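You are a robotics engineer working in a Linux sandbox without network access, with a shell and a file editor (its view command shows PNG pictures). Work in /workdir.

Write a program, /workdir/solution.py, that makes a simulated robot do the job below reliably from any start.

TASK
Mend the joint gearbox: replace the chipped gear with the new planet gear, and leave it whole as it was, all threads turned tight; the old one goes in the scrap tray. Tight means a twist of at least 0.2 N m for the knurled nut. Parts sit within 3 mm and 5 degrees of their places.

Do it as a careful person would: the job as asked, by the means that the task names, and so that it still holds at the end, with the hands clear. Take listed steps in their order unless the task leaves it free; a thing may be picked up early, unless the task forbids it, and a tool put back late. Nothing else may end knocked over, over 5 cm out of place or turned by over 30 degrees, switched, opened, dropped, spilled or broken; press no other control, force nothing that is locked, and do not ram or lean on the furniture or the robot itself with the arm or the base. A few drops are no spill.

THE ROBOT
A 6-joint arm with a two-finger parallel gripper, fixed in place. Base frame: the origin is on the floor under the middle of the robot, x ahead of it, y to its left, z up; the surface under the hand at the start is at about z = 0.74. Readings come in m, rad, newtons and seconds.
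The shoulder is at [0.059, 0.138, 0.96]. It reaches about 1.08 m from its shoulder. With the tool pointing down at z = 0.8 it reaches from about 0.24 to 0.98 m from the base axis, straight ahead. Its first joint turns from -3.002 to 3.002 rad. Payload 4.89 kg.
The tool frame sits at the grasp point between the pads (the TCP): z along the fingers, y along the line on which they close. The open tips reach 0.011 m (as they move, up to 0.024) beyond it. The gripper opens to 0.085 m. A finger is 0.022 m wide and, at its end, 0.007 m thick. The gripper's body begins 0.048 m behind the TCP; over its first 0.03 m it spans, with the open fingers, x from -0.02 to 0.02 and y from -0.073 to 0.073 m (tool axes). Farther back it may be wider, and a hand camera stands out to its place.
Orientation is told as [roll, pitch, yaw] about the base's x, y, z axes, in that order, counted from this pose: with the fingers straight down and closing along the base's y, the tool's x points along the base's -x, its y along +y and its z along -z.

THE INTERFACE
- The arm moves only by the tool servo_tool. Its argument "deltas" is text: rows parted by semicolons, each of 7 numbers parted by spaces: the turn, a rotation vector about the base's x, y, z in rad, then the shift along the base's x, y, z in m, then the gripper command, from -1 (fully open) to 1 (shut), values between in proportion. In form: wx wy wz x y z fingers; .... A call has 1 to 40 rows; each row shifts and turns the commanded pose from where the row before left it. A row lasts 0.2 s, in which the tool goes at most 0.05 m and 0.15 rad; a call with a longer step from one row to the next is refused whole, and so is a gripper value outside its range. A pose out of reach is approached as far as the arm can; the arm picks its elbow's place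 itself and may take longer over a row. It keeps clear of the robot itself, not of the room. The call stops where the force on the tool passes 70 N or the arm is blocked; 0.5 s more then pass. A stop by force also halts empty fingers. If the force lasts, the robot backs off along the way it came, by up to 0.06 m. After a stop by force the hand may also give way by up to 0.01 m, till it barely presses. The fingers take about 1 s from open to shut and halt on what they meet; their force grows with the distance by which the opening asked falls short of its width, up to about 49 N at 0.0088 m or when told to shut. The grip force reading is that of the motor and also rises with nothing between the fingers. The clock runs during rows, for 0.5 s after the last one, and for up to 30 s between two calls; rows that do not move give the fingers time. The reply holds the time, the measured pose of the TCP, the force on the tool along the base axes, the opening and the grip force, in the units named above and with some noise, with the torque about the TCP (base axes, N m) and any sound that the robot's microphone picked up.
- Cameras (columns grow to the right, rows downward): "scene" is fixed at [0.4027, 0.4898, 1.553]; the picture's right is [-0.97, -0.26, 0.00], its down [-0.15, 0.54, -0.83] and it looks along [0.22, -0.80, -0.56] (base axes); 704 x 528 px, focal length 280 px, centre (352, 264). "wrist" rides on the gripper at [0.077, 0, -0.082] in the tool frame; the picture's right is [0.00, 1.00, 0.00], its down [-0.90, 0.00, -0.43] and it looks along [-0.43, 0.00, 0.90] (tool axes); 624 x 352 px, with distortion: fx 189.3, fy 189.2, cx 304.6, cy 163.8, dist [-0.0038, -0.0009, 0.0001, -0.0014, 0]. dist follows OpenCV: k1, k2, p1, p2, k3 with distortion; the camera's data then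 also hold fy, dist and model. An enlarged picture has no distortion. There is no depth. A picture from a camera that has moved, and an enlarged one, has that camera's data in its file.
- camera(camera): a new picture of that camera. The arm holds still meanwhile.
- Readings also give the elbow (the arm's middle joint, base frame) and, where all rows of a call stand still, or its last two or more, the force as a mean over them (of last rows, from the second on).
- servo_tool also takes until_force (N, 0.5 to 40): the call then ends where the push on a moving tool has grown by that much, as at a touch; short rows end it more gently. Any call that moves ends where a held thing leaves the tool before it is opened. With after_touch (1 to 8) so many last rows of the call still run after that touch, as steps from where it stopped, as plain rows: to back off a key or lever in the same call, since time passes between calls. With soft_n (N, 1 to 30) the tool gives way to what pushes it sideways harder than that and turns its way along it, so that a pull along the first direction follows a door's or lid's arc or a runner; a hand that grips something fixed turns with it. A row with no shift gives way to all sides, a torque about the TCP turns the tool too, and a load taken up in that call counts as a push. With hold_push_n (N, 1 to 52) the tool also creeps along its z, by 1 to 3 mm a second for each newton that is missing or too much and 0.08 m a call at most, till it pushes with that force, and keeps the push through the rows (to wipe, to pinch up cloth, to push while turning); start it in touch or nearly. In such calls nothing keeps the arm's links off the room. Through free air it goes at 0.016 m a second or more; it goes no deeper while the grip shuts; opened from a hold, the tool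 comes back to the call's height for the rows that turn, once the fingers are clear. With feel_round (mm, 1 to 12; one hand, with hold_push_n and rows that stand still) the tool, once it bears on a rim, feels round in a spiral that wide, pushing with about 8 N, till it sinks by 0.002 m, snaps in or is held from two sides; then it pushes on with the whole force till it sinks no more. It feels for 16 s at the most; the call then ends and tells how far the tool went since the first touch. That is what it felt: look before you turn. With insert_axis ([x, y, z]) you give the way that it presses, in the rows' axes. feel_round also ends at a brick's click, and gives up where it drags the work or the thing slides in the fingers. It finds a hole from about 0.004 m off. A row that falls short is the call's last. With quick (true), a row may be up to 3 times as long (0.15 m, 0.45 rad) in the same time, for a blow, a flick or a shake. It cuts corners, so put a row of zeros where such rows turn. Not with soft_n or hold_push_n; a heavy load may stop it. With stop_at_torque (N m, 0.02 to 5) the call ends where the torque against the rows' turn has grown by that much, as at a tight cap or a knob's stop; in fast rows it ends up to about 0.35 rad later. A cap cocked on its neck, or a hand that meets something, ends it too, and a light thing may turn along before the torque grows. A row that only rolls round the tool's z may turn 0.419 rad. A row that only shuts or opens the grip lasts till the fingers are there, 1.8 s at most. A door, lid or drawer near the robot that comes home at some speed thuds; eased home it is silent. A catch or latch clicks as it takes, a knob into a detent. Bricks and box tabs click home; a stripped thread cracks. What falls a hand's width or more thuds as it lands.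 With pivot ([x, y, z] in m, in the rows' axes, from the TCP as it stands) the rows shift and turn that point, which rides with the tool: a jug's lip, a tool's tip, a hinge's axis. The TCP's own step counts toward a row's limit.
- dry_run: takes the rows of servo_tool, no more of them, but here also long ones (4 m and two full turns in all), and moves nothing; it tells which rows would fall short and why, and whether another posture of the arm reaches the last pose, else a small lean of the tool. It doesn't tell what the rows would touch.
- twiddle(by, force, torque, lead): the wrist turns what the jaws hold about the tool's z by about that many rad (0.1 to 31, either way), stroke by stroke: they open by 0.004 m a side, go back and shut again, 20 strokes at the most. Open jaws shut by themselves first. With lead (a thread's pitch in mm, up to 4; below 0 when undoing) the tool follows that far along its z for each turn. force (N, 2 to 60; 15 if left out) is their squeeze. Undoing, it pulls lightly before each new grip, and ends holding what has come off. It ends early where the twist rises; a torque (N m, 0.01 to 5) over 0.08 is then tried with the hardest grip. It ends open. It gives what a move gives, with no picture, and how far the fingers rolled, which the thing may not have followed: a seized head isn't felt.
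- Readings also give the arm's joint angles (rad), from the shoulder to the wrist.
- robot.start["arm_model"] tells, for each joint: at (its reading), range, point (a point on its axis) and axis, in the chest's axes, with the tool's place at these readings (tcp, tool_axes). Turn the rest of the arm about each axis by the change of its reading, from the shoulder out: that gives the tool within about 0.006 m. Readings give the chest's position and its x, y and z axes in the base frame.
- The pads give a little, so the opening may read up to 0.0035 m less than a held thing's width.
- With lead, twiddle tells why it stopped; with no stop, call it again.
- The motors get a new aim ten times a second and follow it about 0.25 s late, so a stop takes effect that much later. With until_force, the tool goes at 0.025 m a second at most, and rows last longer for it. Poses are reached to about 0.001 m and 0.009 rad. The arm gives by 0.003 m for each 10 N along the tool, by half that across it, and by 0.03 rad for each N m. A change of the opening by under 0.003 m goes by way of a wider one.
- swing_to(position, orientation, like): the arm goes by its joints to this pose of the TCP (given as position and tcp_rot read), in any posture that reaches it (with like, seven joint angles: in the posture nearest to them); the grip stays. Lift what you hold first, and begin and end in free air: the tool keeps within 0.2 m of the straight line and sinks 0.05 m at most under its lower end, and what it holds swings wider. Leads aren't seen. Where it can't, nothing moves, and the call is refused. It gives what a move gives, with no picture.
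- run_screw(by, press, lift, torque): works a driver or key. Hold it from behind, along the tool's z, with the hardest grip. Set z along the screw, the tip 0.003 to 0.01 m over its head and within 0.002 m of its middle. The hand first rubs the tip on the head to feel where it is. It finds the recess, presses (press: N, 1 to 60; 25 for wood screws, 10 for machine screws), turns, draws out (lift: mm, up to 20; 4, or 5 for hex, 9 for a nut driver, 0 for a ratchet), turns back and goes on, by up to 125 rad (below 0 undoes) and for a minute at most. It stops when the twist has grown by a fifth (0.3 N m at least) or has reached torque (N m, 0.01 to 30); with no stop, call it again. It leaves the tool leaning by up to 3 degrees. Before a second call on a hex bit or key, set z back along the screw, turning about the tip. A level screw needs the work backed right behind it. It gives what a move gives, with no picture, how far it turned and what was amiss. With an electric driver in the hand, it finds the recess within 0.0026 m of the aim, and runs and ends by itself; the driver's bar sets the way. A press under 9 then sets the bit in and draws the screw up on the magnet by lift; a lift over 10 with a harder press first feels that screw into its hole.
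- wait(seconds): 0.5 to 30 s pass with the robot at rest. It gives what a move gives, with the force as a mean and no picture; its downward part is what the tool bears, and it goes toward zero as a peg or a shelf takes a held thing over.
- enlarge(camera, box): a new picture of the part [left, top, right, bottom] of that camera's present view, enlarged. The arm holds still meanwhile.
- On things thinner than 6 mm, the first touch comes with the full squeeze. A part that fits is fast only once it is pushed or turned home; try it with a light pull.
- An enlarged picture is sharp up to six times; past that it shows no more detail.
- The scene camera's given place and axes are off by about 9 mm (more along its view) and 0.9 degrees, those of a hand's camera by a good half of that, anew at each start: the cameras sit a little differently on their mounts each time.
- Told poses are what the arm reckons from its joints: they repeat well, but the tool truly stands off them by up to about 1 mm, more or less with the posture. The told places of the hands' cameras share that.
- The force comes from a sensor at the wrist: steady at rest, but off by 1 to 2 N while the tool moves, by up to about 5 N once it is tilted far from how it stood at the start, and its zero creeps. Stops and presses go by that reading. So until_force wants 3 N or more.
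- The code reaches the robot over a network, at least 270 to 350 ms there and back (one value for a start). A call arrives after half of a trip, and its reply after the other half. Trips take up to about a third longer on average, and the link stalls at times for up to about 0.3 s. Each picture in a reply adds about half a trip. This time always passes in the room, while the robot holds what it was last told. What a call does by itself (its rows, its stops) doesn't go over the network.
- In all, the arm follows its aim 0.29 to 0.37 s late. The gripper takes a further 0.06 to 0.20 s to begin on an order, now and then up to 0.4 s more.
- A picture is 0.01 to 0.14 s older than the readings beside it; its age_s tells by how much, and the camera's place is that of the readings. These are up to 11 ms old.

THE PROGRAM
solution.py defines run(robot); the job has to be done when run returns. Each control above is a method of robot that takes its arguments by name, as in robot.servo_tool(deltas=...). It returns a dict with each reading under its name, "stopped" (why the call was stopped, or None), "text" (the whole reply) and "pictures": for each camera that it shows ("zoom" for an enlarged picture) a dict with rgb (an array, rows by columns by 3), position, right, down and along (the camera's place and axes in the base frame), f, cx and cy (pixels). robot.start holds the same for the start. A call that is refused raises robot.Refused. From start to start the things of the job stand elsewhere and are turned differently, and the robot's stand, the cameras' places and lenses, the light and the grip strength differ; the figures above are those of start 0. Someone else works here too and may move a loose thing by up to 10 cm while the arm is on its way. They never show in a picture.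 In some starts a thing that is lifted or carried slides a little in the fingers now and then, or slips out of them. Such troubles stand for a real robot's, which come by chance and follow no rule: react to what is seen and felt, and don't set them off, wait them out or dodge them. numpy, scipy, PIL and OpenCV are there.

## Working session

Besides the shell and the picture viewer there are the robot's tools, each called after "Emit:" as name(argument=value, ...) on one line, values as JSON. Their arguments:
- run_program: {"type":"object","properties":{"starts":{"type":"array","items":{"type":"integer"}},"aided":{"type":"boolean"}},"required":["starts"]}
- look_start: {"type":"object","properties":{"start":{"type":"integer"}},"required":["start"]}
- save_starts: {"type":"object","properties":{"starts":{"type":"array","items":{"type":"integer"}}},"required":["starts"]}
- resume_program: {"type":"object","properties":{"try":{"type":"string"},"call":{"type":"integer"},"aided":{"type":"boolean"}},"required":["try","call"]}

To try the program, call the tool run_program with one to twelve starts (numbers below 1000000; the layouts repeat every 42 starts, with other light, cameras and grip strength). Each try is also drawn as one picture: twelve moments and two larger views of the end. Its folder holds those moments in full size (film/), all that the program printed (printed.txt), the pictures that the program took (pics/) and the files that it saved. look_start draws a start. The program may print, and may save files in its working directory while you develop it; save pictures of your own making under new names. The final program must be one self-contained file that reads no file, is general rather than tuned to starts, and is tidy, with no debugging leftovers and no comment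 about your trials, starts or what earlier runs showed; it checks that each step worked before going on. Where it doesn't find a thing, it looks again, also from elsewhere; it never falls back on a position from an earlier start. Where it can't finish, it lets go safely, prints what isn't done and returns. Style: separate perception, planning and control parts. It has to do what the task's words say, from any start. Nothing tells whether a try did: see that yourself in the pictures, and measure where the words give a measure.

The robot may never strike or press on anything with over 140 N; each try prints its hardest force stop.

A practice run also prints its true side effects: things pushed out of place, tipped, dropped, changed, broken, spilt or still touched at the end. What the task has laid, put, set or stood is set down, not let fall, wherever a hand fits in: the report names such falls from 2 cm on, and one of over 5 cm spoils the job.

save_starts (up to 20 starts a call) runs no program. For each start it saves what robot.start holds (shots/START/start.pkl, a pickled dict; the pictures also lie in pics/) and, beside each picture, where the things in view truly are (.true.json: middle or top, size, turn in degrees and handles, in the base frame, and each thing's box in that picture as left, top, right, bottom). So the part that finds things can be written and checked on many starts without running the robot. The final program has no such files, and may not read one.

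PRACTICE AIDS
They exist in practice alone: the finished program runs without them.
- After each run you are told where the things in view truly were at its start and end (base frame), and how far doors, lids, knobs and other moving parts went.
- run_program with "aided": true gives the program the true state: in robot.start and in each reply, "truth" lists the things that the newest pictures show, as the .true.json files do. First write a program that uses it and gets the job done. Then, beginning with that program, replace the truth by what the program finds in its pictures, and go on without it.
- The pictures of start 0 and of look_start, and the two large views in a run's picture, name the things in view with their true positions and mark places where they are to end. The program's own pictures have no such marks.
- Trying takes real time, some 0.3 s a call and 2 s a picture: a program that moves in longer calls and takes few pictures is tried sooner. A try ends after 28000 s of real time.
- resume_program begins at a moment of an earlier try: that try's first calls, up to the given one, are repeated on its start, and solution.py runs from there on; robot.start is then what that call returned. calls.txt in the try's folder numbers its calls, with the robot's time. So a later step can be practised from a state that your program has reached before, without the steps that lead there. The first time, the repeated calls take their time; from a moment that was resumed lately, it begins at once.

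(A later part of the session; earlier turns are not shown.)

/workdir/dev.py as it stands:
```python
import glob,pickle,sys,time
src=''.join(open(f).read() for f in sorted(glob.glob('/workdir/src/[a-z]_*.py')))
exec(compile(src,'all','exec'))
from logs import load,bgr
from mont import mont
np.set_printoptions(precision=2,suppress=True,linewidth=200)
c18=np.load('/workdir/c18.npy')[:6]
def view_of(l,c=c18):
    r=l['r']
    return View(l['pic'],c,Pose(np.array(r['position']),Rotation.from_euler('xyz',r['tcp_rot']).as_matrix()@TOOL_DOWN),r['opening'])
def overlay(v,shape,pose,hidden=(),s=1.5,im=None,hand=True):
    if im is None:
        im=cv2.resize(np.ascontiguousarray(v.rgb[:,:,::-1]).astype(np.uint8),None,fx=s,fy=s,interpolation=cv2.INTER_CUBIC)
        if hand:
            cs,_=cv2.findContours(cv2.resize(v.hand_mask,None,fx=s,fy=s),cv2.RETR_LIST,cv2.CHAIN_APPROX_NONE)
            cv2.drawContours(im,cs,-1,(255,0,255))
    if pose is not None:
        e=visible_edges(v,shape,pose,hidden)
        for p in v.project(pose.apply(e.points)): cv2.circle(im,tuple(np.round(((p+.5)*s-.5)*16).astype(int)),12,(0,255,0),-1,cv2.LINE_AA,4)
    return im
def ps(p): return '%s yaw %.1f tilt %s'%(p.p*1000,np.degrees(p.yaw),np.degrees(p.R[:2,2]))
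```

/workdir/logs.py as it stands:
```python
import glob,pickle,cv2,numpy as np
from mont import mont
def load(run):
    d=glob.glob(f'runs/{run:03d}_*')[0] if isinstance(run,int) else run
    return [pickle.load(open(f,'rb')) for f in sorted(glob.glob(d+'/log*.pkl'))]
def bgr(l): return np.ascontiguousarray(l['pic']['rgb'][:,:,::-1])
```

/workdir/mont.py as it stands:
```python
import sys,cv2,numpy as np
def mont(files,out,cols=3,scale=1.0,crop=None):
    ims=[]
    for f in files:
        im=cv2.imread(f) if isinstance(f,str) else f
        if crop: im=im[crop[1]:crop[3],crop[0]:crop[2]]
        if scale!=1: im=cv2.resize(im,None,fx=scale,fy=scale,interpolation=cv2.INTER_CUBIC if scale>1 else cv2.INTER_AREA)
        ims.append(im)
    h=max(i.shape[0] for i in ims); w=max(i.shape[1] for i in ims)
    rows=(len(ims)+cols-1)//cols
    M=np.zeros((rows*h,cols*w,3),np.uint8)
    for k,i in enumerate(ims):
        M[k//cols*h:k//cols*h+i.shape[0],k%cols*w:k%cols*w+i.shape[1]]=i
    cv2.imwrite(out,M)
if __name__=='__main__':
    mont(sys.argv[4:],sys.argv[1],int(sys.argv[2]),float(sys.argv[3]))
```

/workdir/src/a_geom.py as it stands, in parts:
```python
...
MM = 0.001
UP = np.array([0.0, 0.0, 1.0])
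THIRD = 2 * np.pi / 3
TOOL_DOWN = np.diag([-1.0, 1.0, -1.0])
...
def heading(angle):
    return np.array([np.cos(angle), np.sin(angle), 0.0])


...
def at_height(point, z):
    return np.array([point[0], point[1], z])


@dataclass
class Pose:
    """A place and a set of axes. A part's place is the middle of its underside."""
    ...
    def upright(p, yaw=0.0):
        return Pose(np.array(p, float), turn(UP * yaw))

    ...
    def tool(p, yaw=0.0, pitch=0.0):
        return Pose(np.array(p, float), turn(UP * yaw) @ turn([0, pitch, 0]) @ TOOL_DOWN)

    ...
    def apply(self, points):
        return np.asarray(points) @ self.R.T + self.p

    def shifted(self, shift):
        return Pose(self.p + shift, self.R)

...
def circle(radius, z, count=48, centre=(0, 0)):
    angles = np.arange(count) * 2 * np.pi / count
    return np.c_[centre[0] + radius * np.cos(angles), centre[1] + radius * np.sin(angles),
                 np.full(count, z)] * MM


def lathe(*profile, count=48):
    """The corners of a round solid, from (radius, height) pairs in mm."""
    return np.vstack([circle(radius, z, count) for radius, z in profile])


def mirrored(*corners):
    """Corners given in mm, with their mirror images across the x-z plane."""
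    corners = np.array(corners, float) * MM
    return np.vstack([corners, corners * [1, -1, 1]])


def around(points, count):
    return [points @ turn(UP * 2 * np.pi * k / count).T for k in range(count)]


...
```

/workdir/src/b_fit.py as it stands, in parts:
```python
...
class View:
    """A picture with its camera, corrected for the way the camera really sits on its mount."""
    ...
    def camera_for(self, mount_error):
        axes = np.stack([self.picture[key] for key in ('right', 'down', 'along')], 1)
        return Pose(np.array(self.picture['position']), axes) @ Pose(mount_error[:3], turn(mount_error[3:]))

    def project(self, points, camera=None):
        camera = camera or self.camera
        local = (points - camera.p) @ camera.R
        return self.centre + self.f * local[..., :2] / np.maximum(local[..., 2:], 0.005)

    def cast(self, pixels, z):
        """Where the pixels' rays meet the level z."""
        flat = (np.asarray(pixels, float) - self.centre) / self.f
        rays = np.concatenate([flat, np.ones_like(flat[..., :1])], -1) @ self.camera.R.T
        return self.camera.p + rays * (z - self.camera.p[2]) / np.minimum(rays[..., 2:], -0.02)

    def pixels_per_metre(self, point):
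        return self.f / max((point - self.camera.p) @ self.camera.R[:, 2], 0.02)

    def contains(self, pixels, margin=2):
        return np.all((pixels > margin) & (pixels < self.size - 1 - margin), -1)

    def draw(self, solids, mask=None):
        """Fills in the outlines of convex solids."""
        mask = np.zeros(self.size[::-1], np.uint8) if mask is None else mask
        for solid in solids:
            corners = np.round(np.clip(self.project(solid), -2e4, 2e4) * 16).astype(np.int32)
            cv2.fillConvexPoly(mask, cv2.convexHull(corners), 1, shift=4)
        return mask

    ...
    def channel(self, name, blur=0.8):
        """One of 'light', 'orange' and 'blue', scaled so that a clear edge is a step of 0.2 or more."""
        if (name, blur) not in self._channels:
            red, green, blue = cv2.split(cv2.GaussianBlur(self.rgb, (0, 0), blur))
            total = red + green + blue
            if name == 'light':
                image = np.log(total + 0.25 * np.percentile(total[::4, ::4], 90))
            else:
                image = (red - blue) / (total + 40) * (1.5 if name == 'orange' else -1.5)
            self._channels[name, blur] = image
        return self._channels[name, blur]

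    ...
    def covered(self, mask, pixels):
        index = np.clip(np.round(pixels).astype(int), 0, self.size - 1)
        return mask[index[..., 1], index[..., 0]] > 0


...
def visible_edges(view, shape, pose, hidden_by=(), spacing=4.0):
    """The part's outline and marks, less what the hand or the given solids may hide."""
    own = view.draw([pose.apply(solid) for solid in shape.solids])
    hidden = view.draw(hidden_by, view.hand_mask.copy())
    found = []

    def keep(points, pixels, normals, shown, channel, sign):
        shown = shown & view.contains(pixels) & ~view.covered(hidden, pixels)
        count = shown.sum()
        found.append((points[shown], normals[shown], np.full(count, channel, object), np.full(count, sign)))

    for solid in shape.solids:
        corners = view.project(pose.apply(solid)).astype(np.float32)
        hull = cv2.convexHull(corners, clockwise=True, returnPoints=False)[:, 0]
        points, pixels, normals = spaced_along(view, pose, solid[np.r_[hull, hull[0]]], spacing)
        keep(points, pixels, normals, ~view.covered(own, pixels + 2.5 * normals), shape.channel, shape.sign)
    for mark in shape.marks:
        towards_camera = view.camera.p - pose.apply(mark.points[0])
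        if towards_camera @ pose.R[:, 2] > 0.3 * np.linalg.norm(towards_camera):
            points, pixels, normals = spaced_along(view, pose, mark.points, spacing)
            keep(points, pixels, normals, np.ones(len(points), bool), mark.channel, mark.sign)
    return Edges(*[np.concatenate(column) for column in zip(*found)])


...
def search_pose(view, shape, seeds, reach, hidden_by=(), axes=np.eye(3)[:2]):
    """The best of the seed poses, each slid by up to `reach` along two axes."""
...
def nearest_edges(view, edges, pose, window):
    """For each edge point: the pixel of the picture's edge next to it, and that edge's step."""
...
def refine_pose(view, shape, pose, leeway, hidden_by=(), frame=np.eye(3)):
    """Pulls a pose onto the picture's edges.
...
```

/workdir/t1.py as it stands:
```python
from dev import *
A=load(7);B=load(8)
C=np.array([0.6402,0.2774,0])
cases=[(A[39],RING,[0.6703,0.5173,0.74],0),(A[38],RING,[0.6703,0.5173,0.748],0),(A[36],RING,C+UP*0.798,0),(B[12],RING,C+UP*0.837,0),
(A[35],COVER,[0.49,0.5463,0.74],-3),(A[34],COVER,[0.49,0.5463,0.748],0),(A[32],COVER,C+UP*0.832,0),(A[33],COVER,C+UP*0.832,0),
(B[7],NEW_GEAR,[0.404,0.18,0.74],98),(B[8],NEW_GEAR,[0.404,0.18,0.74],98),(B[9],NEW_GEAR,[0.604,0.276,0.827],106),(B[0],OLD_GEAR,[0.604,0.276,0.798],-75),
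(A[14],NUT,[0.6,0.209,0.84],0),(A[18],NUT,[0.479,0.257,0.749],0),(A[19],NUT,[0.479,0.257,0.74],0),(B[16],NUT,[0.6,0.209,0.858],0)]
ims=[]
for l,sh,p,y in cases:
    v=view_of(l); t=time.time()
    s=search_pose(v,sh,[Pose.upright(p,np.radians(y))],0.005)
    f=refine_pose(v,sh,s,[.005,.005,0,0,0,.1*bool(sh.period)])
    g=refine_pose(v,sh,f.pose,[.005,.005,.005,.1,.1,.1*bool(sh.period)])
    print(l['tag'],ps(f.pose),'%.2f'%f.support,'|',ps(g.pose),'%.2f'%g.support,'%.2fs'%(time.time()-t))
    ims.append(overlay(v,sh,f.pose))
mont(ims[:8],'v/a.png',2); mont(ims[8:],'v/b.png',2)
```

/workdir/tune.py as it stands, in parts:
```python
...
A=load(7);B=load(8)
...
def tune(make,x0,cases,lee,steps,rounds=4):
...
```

View /workdir/v/a.png

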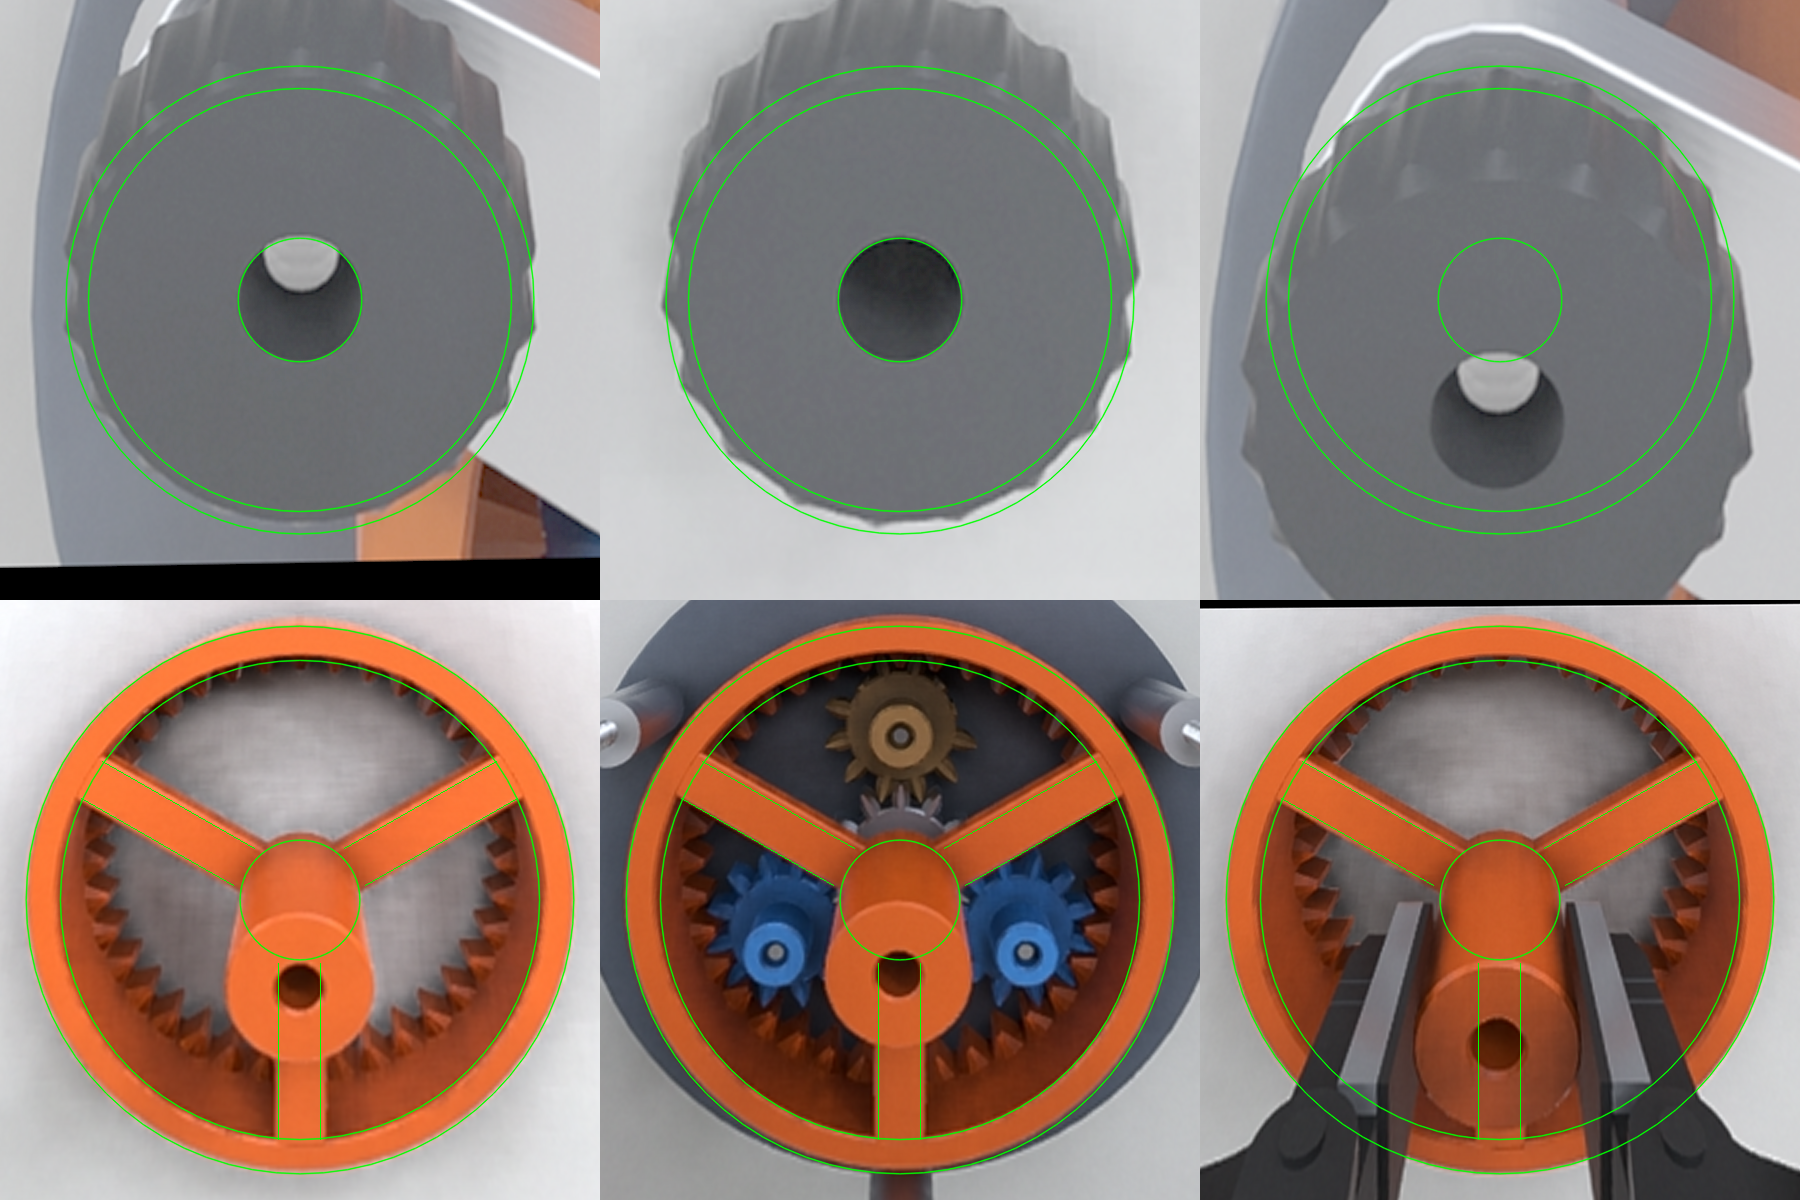

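```bash
cd /workdir && python3 - <<'EOF'
import re
s=open('src/a_geom.py').read()
i=s.index('@dataclass\nclass Mark:')
s=s[:i]+'''def slab(plan, bottom, top):
    """The corners of a plate, from one half of its plan in mm."""
    return mirrored(*[(x, y, z) for x, y in plan for z in (bottom, top)])


def filled(solids):
    """Points all through some convex solids."""
    shares = np.linspace(0, 1, 9)[:, None, None]
    clouds = []
    for solid in solids:
        corners = solid[::1 + len(solid) // 24]
        first, second = np.triu_indices(len(corners), 1)
        clouds.append((corners[first] * shares + corners[second] * (1 - shares)).reshape(-1, 3))
    return np.unique(np.round(np.vstack(clouds) / MM), axis=0) * MM


@dataclass
class Mark:
    """A line on a part's top face. Its channel is higher on its left (sign 1), lower (-1) or either (0)."""
    points: np.ndarray
    channel: str
    sign: int


def hole(radius, z, channel, sign, centre=(0, 0)):
    points = circle(radius, z, 40, centre)
    return Mark(np.vstack([points, points[:1]]), channel, sign)


@dataclass(eq=False)
class Shape:
    """A kind of part: convex solids whose outline shows in a channel, and how it is gripped."""
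    name: str
    colour: str
    channel: str
    sign: int                   # 1 if it is higher in that channel than what lies round it, -1 if lower, else 0
    solids: list
    rims: list = field(default_factory=list)    # like solids, but hollow, so that they hide nothing
    marks: list = field(default_factory=list)
    period: float = 0.0         # the turn after which it looks the same
    grip_width: float = 0.0
    grip_height: float = 0.0    # of the finger tips over its underside
    mesh_depth: float = 0.0     # over this last stretch of its way home it has to be turned right too

    def __post_init__(self):
        self.bulk = self.solids + self.rims
        corners = np.vstack(self.bulk)
        self.radius = np.hypot(corners[:, 0], corners[:, 1]).max()
        self.height = corners[:, 2].max()
        self.cloud = filled(self.bulk)


def gear_shape(name, colour, channel):
    flank = [(14, 2), (16.5, 2.3), (18, 2.1), (19.6, 1.3), (20.9, 0.35)]
    tooth = np.vstack([slab(flank, 0, 7.5), mirrored((14, 0.8, 8.8), (19, 0.5, 8.8))])
    body = [lathe((15, 0), (15, 8), (14.2, 8.8)), lathe((7.4, 8.8), (7.4, 21.7), (6.6, 22.5))]
    return Shape(name, colour, channel, 1, body + around(tooth, 12), marks=[hole(3.3, 21.1, 'light', -1)],
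                 period=np.pi / 6, grip_width=0.015, grip_height=0.012, mesh_depth=0.014)


def ring_shape():
    hub = lathe((14, 26), (14, 65), (13, 66))
    spokes = around(slab([(10, 5.5), (48, 5.5)], 26, 32), 3)
    return Shape('ring gear', 'orange', 'orange', 1, [hub, *spokes], rims=[lathe((63.8, 0), (63.8, 31.5), count=72)],
                 marks=[hole(4.3, 65, 'light', -1)], period=THIRD, grip_width=0.028, grip_height=0.04, mesh_depth=0.016)


def cover_shape():
    arm = slab([(15, 14), (82, 11), (85, 10.3), (87.4, 8.5), (89, 5.8), (89.5, 3)], 0, 7.7)
    marks = [hole(3.6, 8, 'light', 0, 79 * heading(k * THIRD)) for k in range(3)]
    marks += [hole(14.8, 22.6, 'light', 0), hole(23.6, 22.6, 'light', 0)]
    return Shape('bearing cover', 'any', 'light', 0, [lathe((24, 0), (24, 22.2)), *around(arm, 3)], marks=marks,
                 period=THIRD, grip_width=0.048, grip_height=0.011, mesh_depth=0.025)


def nut_shape():
    ribs = around(slab([(11.5, 1.5), (12.9, 0.2)], 7, 15), 18)
    return Shape('knurled nut', 'dark', 'light', -1, [lathe((11.9, 6), (11.9, 16)), lathe((7.5, 0), (7.5, 6)), *ribs],
                 marks=[hole(3.3, 16, 'light', -1)], period=np.pi / 9, grip_width=0.0255, grip_height=0.003)


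def tray_shape():
    corner = [(57 + 8 * np.cos(angle), 47 + 8 * np.sin(angle)) for angle in np.linspace(0, np.pi / 2, 4)]
    return Shape('scrap tray', 'red', 'orange', 1, [np.vstack(around(slab(corner, 0, 30), 2))], period=np.pi)


NEW_GEAR = gear_shape('planet gear', 'blue', 'blue')
OLD_GEAR = gear_shape('chipped gear', 'brown', 'orange')
RING = ring_shape()
COVER = cover_shape()
NUT = nut_shape()
TRAY = tray_shape()
RING_HUB = Shape('ring hub', 'orange', 'orange', 1, [lathe((14, 62), (14, 65), (13, 66))], marks=RING.marks)

# The gearbox, in its own frame: on the table under its shaft, with x towards a stud.
PLATE_LEVEL = 0.058
COVER_LEVEL = 0.092
NUT_LEVEL = 0.100
STUDS = [0.079 * heading(k * THIRD) + UP * NUT_LEVEL for k in range(3)]
PINS = [0.036 * heading(np.pi + k * THIRD) + UP * PLATE_LEVEL for k in range(3)]
HOUSING = [slab([(-76, 76), (76, 76)], 0, 12), lathe((88, 0), (88, 58)), lathe((21, 58), (21, 68)),
           lathe((8, 58), (8, 81)), lathe((4, 58), (4, 115)),
           *around(lathe((8, 58), (8, 92)) + [0.079, 0, 0], 3), *around(lathe((3, 92), (3, 112)) + [0.079, 0, 0], 3),
           *around(lathe((3, 58), (3, 80)) - [0.036, 0, 0], 3)]
THREAD_PITCH = 0.001
THREAD_LENGTH = 0.006
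TRAY_FLOOR = 0.004

WIDE_OPEN = 0.085


def tip_reach(opening):
    """How far the finger tips stand out beyond the TCP."""
    return np.interp(opening, [0, 0.015, 0.026, 0.04, 0.06, 0.085], [0.0237, 0.024, 0.0238, 0.0226, 0.0191, 0.0106])


def finger_solids(opening):
    """The fingers and the palm as convex solids in the tool's frame."""
    y, z = opening / 2 / MM, tip_reach(opening) / MM
    pad = [(x, y + dy, z + dz) for x, dz in ((-8, 0), (8, 0), (-11, -4), (11, -4), (-11, -39), (11, -39)) for dy in (0, 7)]
    back = [(x, y + dy, z + dz) for x in (-7.5, 7.5) for dy, dz in ((7, -6), (12, -8), (17, -30), (7, -30))]
    link = [(x, yy, zz) for x in (-15, 15)
            for yy, zz in ((y, z - 38), (y + 16, z - 32), (min(y + 40, 70), z - 58), (5, -60), (55, -70))]
    solids = [np.array(s) * MM * [1, side, 1] for s in (pad, back, link) for side in (1, -1)]
    return solids + [slab([(-28, 38), (28, 38)], -70, -50)]


def hand_cloud(opening):
    """Points all through the hand and its camera, in the tool's frame."""
    wrist, camera = lathe((45, -75), (45, -200), count=12), slab([(40, 40), (105, 40)], -125, -68)
    return filled(finger_solids(opening) + [wrist, camera])
'''
open('src/a_geom.py','w').write(s)
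s=open('src/b_fit.py').read()
s=s.replace("    for solid in shape.solids:\n        corners = view.project","    for solid in shape.bulk:\n        corners = view.project")
open('src/b_fit.py','w').write(s)
EOF
python3 t1.py
```

```text
ring_table [669.93 517.03 740.  ] yaw 0.1 tilt [0. 0.] 0.87 | [669.79 517.03 740.07] yaw 0.1 tilt [ 0.41 -0.02] 0.87 0.06s
ring_held [669.41 517.25 748.  ] yaw 0.1 tilt [0. 0.] 0.86 | [669.39 517.22 747.54] yaw 0.1 tilt [0.22 0.05] 0.83 0.04s
top [639.35 276.86 798.  ] yaw -0.8 tilt [0. 0.] 0.63 | [638.36 277.11 800.  ] yaw 0.8 tilt [ 0.24 -0.01] 0.85 0.04s
ring_held [639.28 277.5  837.  ] yaw 0.3 tilt [0. 0.] 0.82 | [639.32 277.32 836.54] yaw 0.2 tilt [0.38 0.15] 0.85 0.04s
cover_table [490.16 546.47 740.  ] yaw -2.6 tilt [0. 0.] 0.71 | [490.55 546.38 739.37] yaw -2.5 tilt [-0.16 -0.38] 0.70 0.04s
cover_held [487.6  546.49 748.  ] yaw -2.5 tilt [0. 0.] 0.43 | [490.18 546.23 743.03] yaw -2.6 tilt [ 0.02 -0.13] 0.84 0.05s
top [640.03 277.49 832.  ] yaw 0.1 tilt [0. 0.] 0.85 | [639.82 277.39 833.32] yaw 0.0 tilt [-1.55  0.09] 0.81 0.04s
cover_seated [639.78 276.59 832.  ] yaw 0.1 tilt [0. 0.] 0.78 | [639.91 276.59 831.89] yaw 0.1 tilt [-0.19  0.02] 0.78 0.04s
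new_table [404.99 179.95 740.  ] yaw 98.6 tilt [0. 0.] 1.00 | [405.44 179.94 738.93] yaw 98.5 tilt [ 0.39 -0.01] 0.98 0.07s
new_gripped [404.82 179.39 740.  ] yaw 98.8 tilt [0. 0.] 0.98 | [405.   179.4  739.65] yaw 98.9 tilt [ 0.35 -0.18] 0.97 0.06s
new_held [604.41 275.62 827.  ] yaw 106.0 tilt [0. 0.] 0.98 | [604.51 275.61 826.95] yaw 106.0 tilt [-0.22 -0.01] 0.98 0.06s
old_hover [604.39 277.28 798.  ] yaw -74.9 tilt [0. 0.] 0.74 | [604.64 277.27 797.54] yaw -75.0 tilt [-0.19  0.04] 0.73 0.05s
nut_hover [600.27 208.87 840.  ] yaw -0.1 tilt [0. 0.] 0.92 | [600.21 208.84 840.04] yaw -0.1 tilt [0.18 0.14] 0.92 0.06s
nut_held [478.16 256.45 749.  ] yaw -3.6 tilt [0. 0.] 0.97 | [477.76 256.39 749.32] yaw -5.6 tilt [0.58 0.23] 0.99 0.06s
nut_table [478.24 256.48 740.  ] yaw -5.2 tilt [0. 0.] 0.95 | [478.02 256.45 740.26] yaw -6.0 tilt [0.36 0.11] 0.97 0.05s
nut_held [600.35 209.57 858.  ] yaw -3.8 tilt [0. 0.] 0.97 | [600.35 209.39 858.02] yaw -5.5 tilt [-0.09  0.76] 1.00 0.06s
```

```bash
cd /workdir && sed -i "s/image = (red - blue) \/ (total + 40)/image = (red - blue) \/ (cv2.GaussianBlur(total, (0, 0), 4 * blur + 2) + 40)/" src/b_fit.py && python3 t1.py
```

```text
ring_table [669.99 517.04 740.  ] yaw 0.1 tilt [0. 0.] 0.95 | [669.77 517.04 740.25] yaw 0.1 tilt [0.29 0.02] 0.93 0.06s
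ring_held [669.33 517.24 748.  ] yaw 0.1 tilt [0. 0.] 0.91 | [669.36 517.21 747.65] yaw 0.1 tilt [0.09 0.07] 0.87 0.05s
top [639.29 277.08 798.  ] yaw 0.0 tilt [0. 0.] 0.84 | [638.54 277.12 799.3 ] yaw 0.1 tilt [ 0.29 -0.01] 0.95 0.05s
ring_held [639.4  277.38 837.  ] yaw 0.2 tilt [0. 0.] 0.89 | [639.46 277.31 836.58] yaw 0.1 tilt [0.15 0.13] 0.86 0.05s
cover_table [490.16 546.47 740.  ] yaw -2.6 tilt [0. 0.] 0.71 | [490.55 546.38 739.37] yaw -2.5 tilt [-0.16 -0.38] 0.70 0.04s
cover_held [487.6  546.49 748.  ] yaw -2.5 tilt [0. 0.] 0.43 | [490.18 546.23 743.03] yaw -2.6 tilt [ 0.02 -0.13] 0.84 0.05s
top [640.03 277.49 832.  ] yaw 0.1 tilt [0. 0.] 0.85 | [639.82 277.39 833.32] yaw 0.0 tilt [-1.55  0.09] 0.81 0.05s
cover_seated [639.78 276.59 832.  ] yaw 0.1 tilt [0. 0.] 0.78 | [639.91 276.59 831.89] yaw 0.1 tilt [-0.19  0.02] 0.78 0.05s
new_table [404.99 179.95 740.  ] yaw 98.5 tilt [0. 0.] 1.00 | [405.33 179.95 739.19] yaw 98.5 tilt [ 0.3  -0.06] 0.99 0.08s
new_gripped [404.84 179.37 740.  ] yaw 98.7 tilt [0. 0.] 0.99 | [404.92 179.34 739.88] yaw 98.6 tilt [0.   0.11] 0.99 0.07s
new_held [604.44 275.6  827.  ] yaw 106.0 tilt [0. 0.] 0.99 | [604.54 275.55 827.03] yaw 105.8 tilt [-0.5   0.19] 0.99 0.07s
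old_hover [604.38 277.28 798.  ] yaw -74.9 tilt [0. 0.] 0.78 | [604.68 277.27 797.39] yaw -74.9 tilt [-0.01  0.01] 0.77 0.06s
nut_hover [600.27 208.87 840.  ] yaw -0.1 tilt [0. 0.] 0.92 | [600.21 208.84 840.04] yaw -0.1 tilt [0.18 0.14] 0.92 0.07s
nut_held [478.16 256.45 749.  ] yaw -3.6 tilt [0. 0.] 0.97 | [477.76 256.39 749.32] yaw -5.6 tilt [0.58 0.23] 0.99 0.07s
nut_table [478.24 256.48 740.  ] yaw -5.2 tilt [0. 0.] 0.95 | [478.02 256.45 740.26] yaw -6.0 tilt [0.36 0.11] 0.97 0.07s
nut_held [600.35 209.57 858.  ] yaw -3.8 tilt [0. 0.] 0.97 | [600.35 209.39 858.02] yaw -5.5 tilt [-0.09  0.76] 1.00 0.06s
```

```bash
cd /workdir && cat >> tune.py <<'EOF'
    def make(r,h,w,z0,z1,hr,hz,br,bz,c0,c1):
        hub = lathe((hr, z0), (hr, hz-1), (hr-1, hz))
        spokes = around(slab([(10, w), (48, w)], z0, z1), 3)
        return Shape('ring gear', 'orange', 'orange', 1, [hub, *spokes], rims=[lathe((r-c0, 0), (r,c0+.01),(r, h-c1-.01),(r-c1,h), count=72)],
                 marks=[hole(br, bz, 'light', -1)], period=THIRD)
    cases=[(A[39],[0.67,0.517,0.74],0),(A[38],[0.6693,0.5172,0.7478],0),(A[36],[0.6395,0.277,0.798],0),(A[37],[0.6395,0.277,0.798],0),(B[12],[0.6394,0.2774,0.8368],0)]
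    for l,_,_ in cases: print(l['tag'],l['r']['position'],[(t['centre'],t['foot_top_z']) for t in l['truth'] if 'ring gear'==t['name']])
    tune(make,[63.8,32,5.5,26,32,14,66,4.3,65,0.4,0.8],cases,[.005,.005,0.002,0,0,.1],[.2,.4,.2,.5,.4,.2,.4,.2,.4,.4,.4])
EOF
python3 tune.py ring
```

```text
ring_table [0.6697, 0.5166, 0.858] [([0.67, 0.517, 0.773], [0.74, 0.806])]
ring_held [0.6701, 0.5173, 0.8162] [([0.67, 0.517, 0.781], [0.748, 0.814])]
top [0.6403, 0.2767, 0.93] [([0.64, 0.277, 0.831], [0.798, 0.864])]
ring_seated [0.6395, 0.2769, 0.866] [([0.64, 0.277, 0.831], [0.798, 0.864])]
ring_held [0.6398, 0.2773, 0.9045] [([0.641, 0.277, 0.87], [0.837, 0.903])]
0 0.24861573237363865 [63.8 31.6  5.5 26.  31.6 13.6 66.4  4.3 65.4  2.8  0.8]
1 0.24738681042034116 [63.8 31.6  5.5 26.  31.6 13.6 66.4  4.3 65.4  3.2  0.8]
2 0.24586603028232473 [63.8 31.6  5.5 26.  31.6 13.6 66.4  4.2 65.4  3.4  0.8]
3 0.24586603028232473 [63.8 31.6  5.5 26.  31.6 13.6 66.4  4.2 65.4  3.4  0.8]
ring_table [669.72 517.05 740.92] yaw 0.1 tilt [0. 0.] 0.95
ring_held [669.21 517.22 748.25] yaw 0.1 tilt [0. 0.] 0.91
top [638.51 277.13 799.98] yaw 0.1 tilt [0. 0.] 0.95
ring_seated [638.73 276.94 798.76] yaw 0.1 tilt [0. 0.] 0.93
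ring_held [639.32 277.33 837.2 ] yaw 0.2 tilt [0. 0.] 0.90
```

```bash
cd /workdir && python3 - <<'EOF'
s=open('src/a_geom.py').read()
s=s.replace("hub = lathe((14, 26), (14, 65), (13, 66))","hub = lathe((13.8, 26), (13.8, 65), (13, 66))")
s=s.replace("spokes = around(slab([(10, 5.5), (48, 5.5)], 26, 32), 3)","spokes = around(slab([(10, 5.5), (48, 5.5)], 26, 31.8), 3)\n    rim = lathe((62.5, 0), (63.8, 1.5), (63.8, 31), (63, 31.8), count=72)")
s=s.replace("[hub, *spokes], rims=[lathe((63.8, 0), (63.8, 31.5), count=72)],\n                 marks=[hole(4.3, 65, 'light', -1)], period=THIRD,","[hub, *spokes], rims=[rim], marks=[hole(4.3, 65, 'light', -1)],\n                 period=THIRD,")
s=s.replace("lathe((14, 62), (14, 65), (13, 66))","lathe((13.8, 62), (13.8, 65), (13, 66))")
open('src/a_geom.py','w').write(s)
EOF
cat > src/c_find.py <<'EOF'


def yaw_seeds(shape, pose, spread):
    """The pose, turned about its own axis by steps that are fine enough for its teeth or arms."""
    step = min(shape.period / 5, 0.004 / shape.radius) or 1.0
    count = int(min(spread, shape.period / 2) / step + 0.5)
    return [pose @ Pose.upright(np.zeros(3), k * step) for k in range(-count, count + 1)]


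def fit_standing(view, shape, guess, reach, spread, play=0.0005):
    """A part that stands upright within `reach` and `spread` of the guess, and within `play` of its level."""
    pose = search_pose(view, shape, yaw_seeds(shape, guess, spread), reach)
    return refine_pose(view, shape, pose, [0.004, 0.004, play, 0, 0, 0.1 * bool(shape.period)])


def fit_held(view, shape, guess):
    """A part between the pads, which may have slid along them or swivelled between them."""
    axes = view.tool.R
    pose = search_pose(view, shape, yaw_seeds(shape, guess, 0.002 / shape.radius), 0.008, axes=axes.T[[0, 2]])
    return refine_pose(view, shape, pose, [0.003, 0.001, 0.003, 0.005, 0.04, 0.06], frame=axes)


def calibrate_mount(views, hub):
    """The camera's error on its mount, and the pose of the ring's hub, from pictures of that hub."""
    fits = [fit_standing(view, RING_HUB, hub, 0.014, 0, play=0.006) for view in views]
    sightings = [(view, fit.pose) for view, fit in zip(views, fits) if fit.support > 0.35]
    leeway = np.array([0.005] * 3 + [0.012] * 3 + [0.01, 0.01, 0.004])
    values = np.zeros(9)
    marks = []
    for view, pose in sightings:
        edges = visible_edges(view, RING_HUB, pose)
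        targets, steps = nearest_edges(view, edges, pose, 3)
        weights = np.clip(steps / 0.08, 0, 1) / (view.pixels_per_metre(pose.p) * MM * np.sqrt(len(steps)))
        marks.append((view, edges, targets, weights))

    def misses(trial):
        error, pose = trial[:6] * leeway[:6], hub.shifted(trial[6:] * leeway[6:])
        return [np.sum((view.project(pose.apply(edges.points), view.camera_for(error)) - targets) * edges.normals, 1)
                * weights for view, edges, targets, weights in marks]

    for _ in range(3):
        values = least_squares(lambda trial: np.concatenate([*misses(trial), 0.1 * trial]), values).x
        scatter = [np.linalg.norm(miss) * MM for miss in misses(values)]
        if len(marks) < 6 or max(scatter) < 0.4 * MM:
            break
        marks.pop(int(np.argmax(scatter)))
    if len(marks) < 5 or max(scatter) > 0.8 * MM:
        return None
    return values[:6] * leeway[:6], hub.shifted(values[6:] * leeway[6:])


def colour_mask(view, colour):
    """The pixels of one colour, judged against the colour of the table, or with 'any' all that shows edges."""
    rgb = cv2.GaussianBlur(view.rgb, (0, 0), 1.0) + 4
    clear = view.hand_mask == 0
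    if colour == 'any':
        levels = np.log(rgb + 0.1 * np.median(rgb))
        slope = np.hypot(cv2.Sobel(levels, -1, 1, 0), cv2.Sobel(levels, -1, 0, 1)).max(-1) / 8
        edges = slope > max(0.022, 4 * np.median(slope[clear]))
        return cv2.morphologyEx((edges & clear).astype(np.uint8), cv2.MORPH_CLOSE, np.ones((5, 5), np.uint8))
    tint = np.median(rgb[clear] / rgb[clear].mean(-1, keepdims=True), 0)
    red, green, blue = cv2.split((rgb / tint).astype(np.float32))
    total = red + green + blue
    warmth, hue = (red - blue) / total, (green - blue) / np.maximum(red - blue, 1)
    if colour == 'dark':
        surround = cv2.medianBlur(np.clip(total / 3, 0, 255).astype(np.uint8), 41) * 3.0
        mask = (total < 0.55 * surround) & (np.abs(warmth) < 0.15)
    else:
        mask = {'blue': warmth < -0.17,
                'red': (warmth > 0.25) & (hue < 0.13),
                'orange': (warmth > 0.28) & (hue > 0.15) & (hue < 0.46),
                'brown': (warmth > 0.15) & (hue > 0.46) & (hue < 0.8)}[colour]
    return cv2.morphologyEx((mask & clear).astype(np.uint8), cv2.MORPH_CLOSE, np.ones((3, 3), np.uint8))


def spots(view, shape, level, gap=1):
    """Where blobs of a part's colour and about its size stand on a level; gaps of so many pixels are bridged."""
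    mask = cv2.morphologyEx(colour_mask(view, shape.colour), cv2.MORPH_CLOSE, np.ones((gap, gap), np.uint8))
    found = []
    for outline in cv2.findContours(mask, cv2.RETR_EXTERNAL, cv2.CHAIN_APPROX_NONE)[0]:
        rim = view.cast(outline[:, 0], level + shape.height / 2)[:, :2].astype(np.float32)
        middle, radius = cv2.minEnclosingCircle(rim)
        if 0.55 < radius / shape.radius < 1.9:
            fill = cv2.contourArea(cv2.convexHull(rim)) / (np.pi * shape.radius ** 2)
            found.append((abs(np.log(fill + 1e-3)), at_height(middle, level)))
    return [place for misfit, place in sorted(found, key=lambda entry: entry[0]) if misfit < 1.4]


def bare_table(view, centre, known):
    """Points on the table round a centre, and how far each is from anything else or from the table's edge."""
    cell = 0.004
    line = np.arange(-0.48, 0.481, cell)
    points = centre + np.stack([*np.meshgrid(line, line), np.zeros((len(line),) * 2)], -1)
    pixels = view.project(points)
    taken = view.draw(known, colour_mask(view, 'any') | view.hand_mask)
    bare = (view.contains(pixels) & ~view.covered(taken, pixels)).astype(np.uint8)
    bare = cv2.morphologyEx(np.pad(bare[1:-1, 1:-1], 1), cv2.MORPH_OPEN, np.ones((5, 5), np.uint8))
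    labels = cv2.connectedComponents(bare, connectivity=4)[1]
    near = (np.linalg.norm(points - centre, axis=-1) < 0.25) & (bare > 0)
    table = labels == np.bincount(labels[near], minlength=1).argmax()
    room = cv2.distanceTransform((table & (bare > 0)).astype(np.uint8), cv2.DIST_L2, 5) * cell
    return points.reshape(-1, 3), room.ravel()
EOF
cat > t2.py <<'EOF'
from dev import *
import json
ims=[]
for s in range(20):
    r=pickle.load(open(f'shots/{s}/start.pkl','rb'))
    T=Pose(np.array(r['position']),Rotation.from_euler('xyz',r['tcp_rot']).as_matrix()@TOOL_DOWN)
    v=View(r['pictures']['wrist'],np.zeros(6),T,0.085); w=View(r['pictures']['scene'])
    th={}
    for c in('scene','wrist'):
        for t in json.load(open(f'shots/{s}/pics/000_{c}.true.json'))['things']:
            if t['name']=='planet gear' and t['centre'][2]>0.78: continue
            th[t['name']]=np.array(t.get('centre',t.get('top')))
    C=th['ring gear']
    f=lambda L,k:[(np.round((p-th.get(k,C))[:2]*1000).astype(int)).tolist() for p in L]
    print(s,'ring',f(spots(v,RING,0.78,7),'ring gear'),'scene',f(spots(w,RING,0.78,5),'ring gear'),'gear',f(spots(v,NEW_GEAR,0.74),'planet gear'),'tray',f(spots(v,TRAY,0.74),'scrap'))
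    im=np.ascontiguousarray(v.rgb[:,:,::-1]).astype(np.uint8)
    P,room=bare_table(v,at_height(C,0.74),[h+at_height(C,0.74) for h in HOUSING])
    im[colour_mask(v,'any')>0]//=2
    for p in v.project(P[room>0.03][::7]): cv2.circle(im,tuple(p.astype(int)),0,(0,200,0))
    for c,col in(('blue',(255,0,0)),('red',(0,0,255)),('orange',(0,140,255)),('brown',(0,255,255)),('dark',(255,0,255))): im[colour_mask(v,c)>0]=col
    ims.append(im)
mont(ims,'v/a.png',4,0.75)
EOF
python3 t2.py
```

```text
0 ring [[41, -4], [-23, -1]] scene [] gear [[7, 2]] tray [[18, -14]]
1 ring [[-40, -5], [25, -42]] scene [[-34, 2]] gear [[1, -10], [167, 70]] tray [[0, 0]]
2 ring [[-52, 12]] scene [[-25, -30]] gear [] tray [[-3, -4]]
3 ring [[-44, -15], [18, -53]] scene [[-32, -8]] gear [[-4, -15], [149, 132]] tray [[-6, -9]]
4 ring [[-52, 11], [16, -26]] scene [[36, -53]] gear [[22, -80]] tray [[-4, 11]]
5 ring [] scene [] gear [[-16, 8]] tray [[-2, 10]]
6 ring [[16, 0], [-35, 0]] scene [[-34, 21]] gear [[-4, -2]] tray [[3, -13]]
7 ring [[26, -38], [-42, -2]] scene [] gear [[2, -4]] tray [[6, 5]]
8 ring [] scene [] gear [[6, -1]] tray [[12, -14]]
9 ring [] scene [] gear [[940, 1818], [-2, 12]] tray []
10 ring [[20, 4], [-44, 4]] scene [] gear [[866, 1471], [933, 1612], [-9, 6]] tray []
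11 ring [[-40, 7]] scene [[-46, -4]] gear [[-3, 5]] tray [[4, 5]]
12 ring [[-42, 7]] scene [[-52, 14]] gear [[-5, 3]] tray [[-1, 10]]
13 ring [[8, -7], [-49, -5]] scene [[-46, 13]] gear [[644, 1592], [-15, -3]] tray [[-11, -8]]
14 ring [[-44, 0]] scene [[-35, -10]] gear [[-5, -6]] tray [[-2, -6]]
15 ring [] scene [] gear [[6, -3]] tray [[13, -14]]
16 ring [[-40, 0]] scene [[-7, -3]] gear [[2, -6]] tray [[8, 2]]
17 ring [] scene [[-55, 15]] gear [[811, 1428], [-4, -4]] tray [[2, -9]]
18 ring [[-31, 16], [39, -25]] scene [] gear [[8, 2], [302, 129]] tray [[14, 0]]
19 ring [[41, -9], [-26, -7]] scene [[-40, -16]] gear [[7, -10]] tray [[12, -20]]
```

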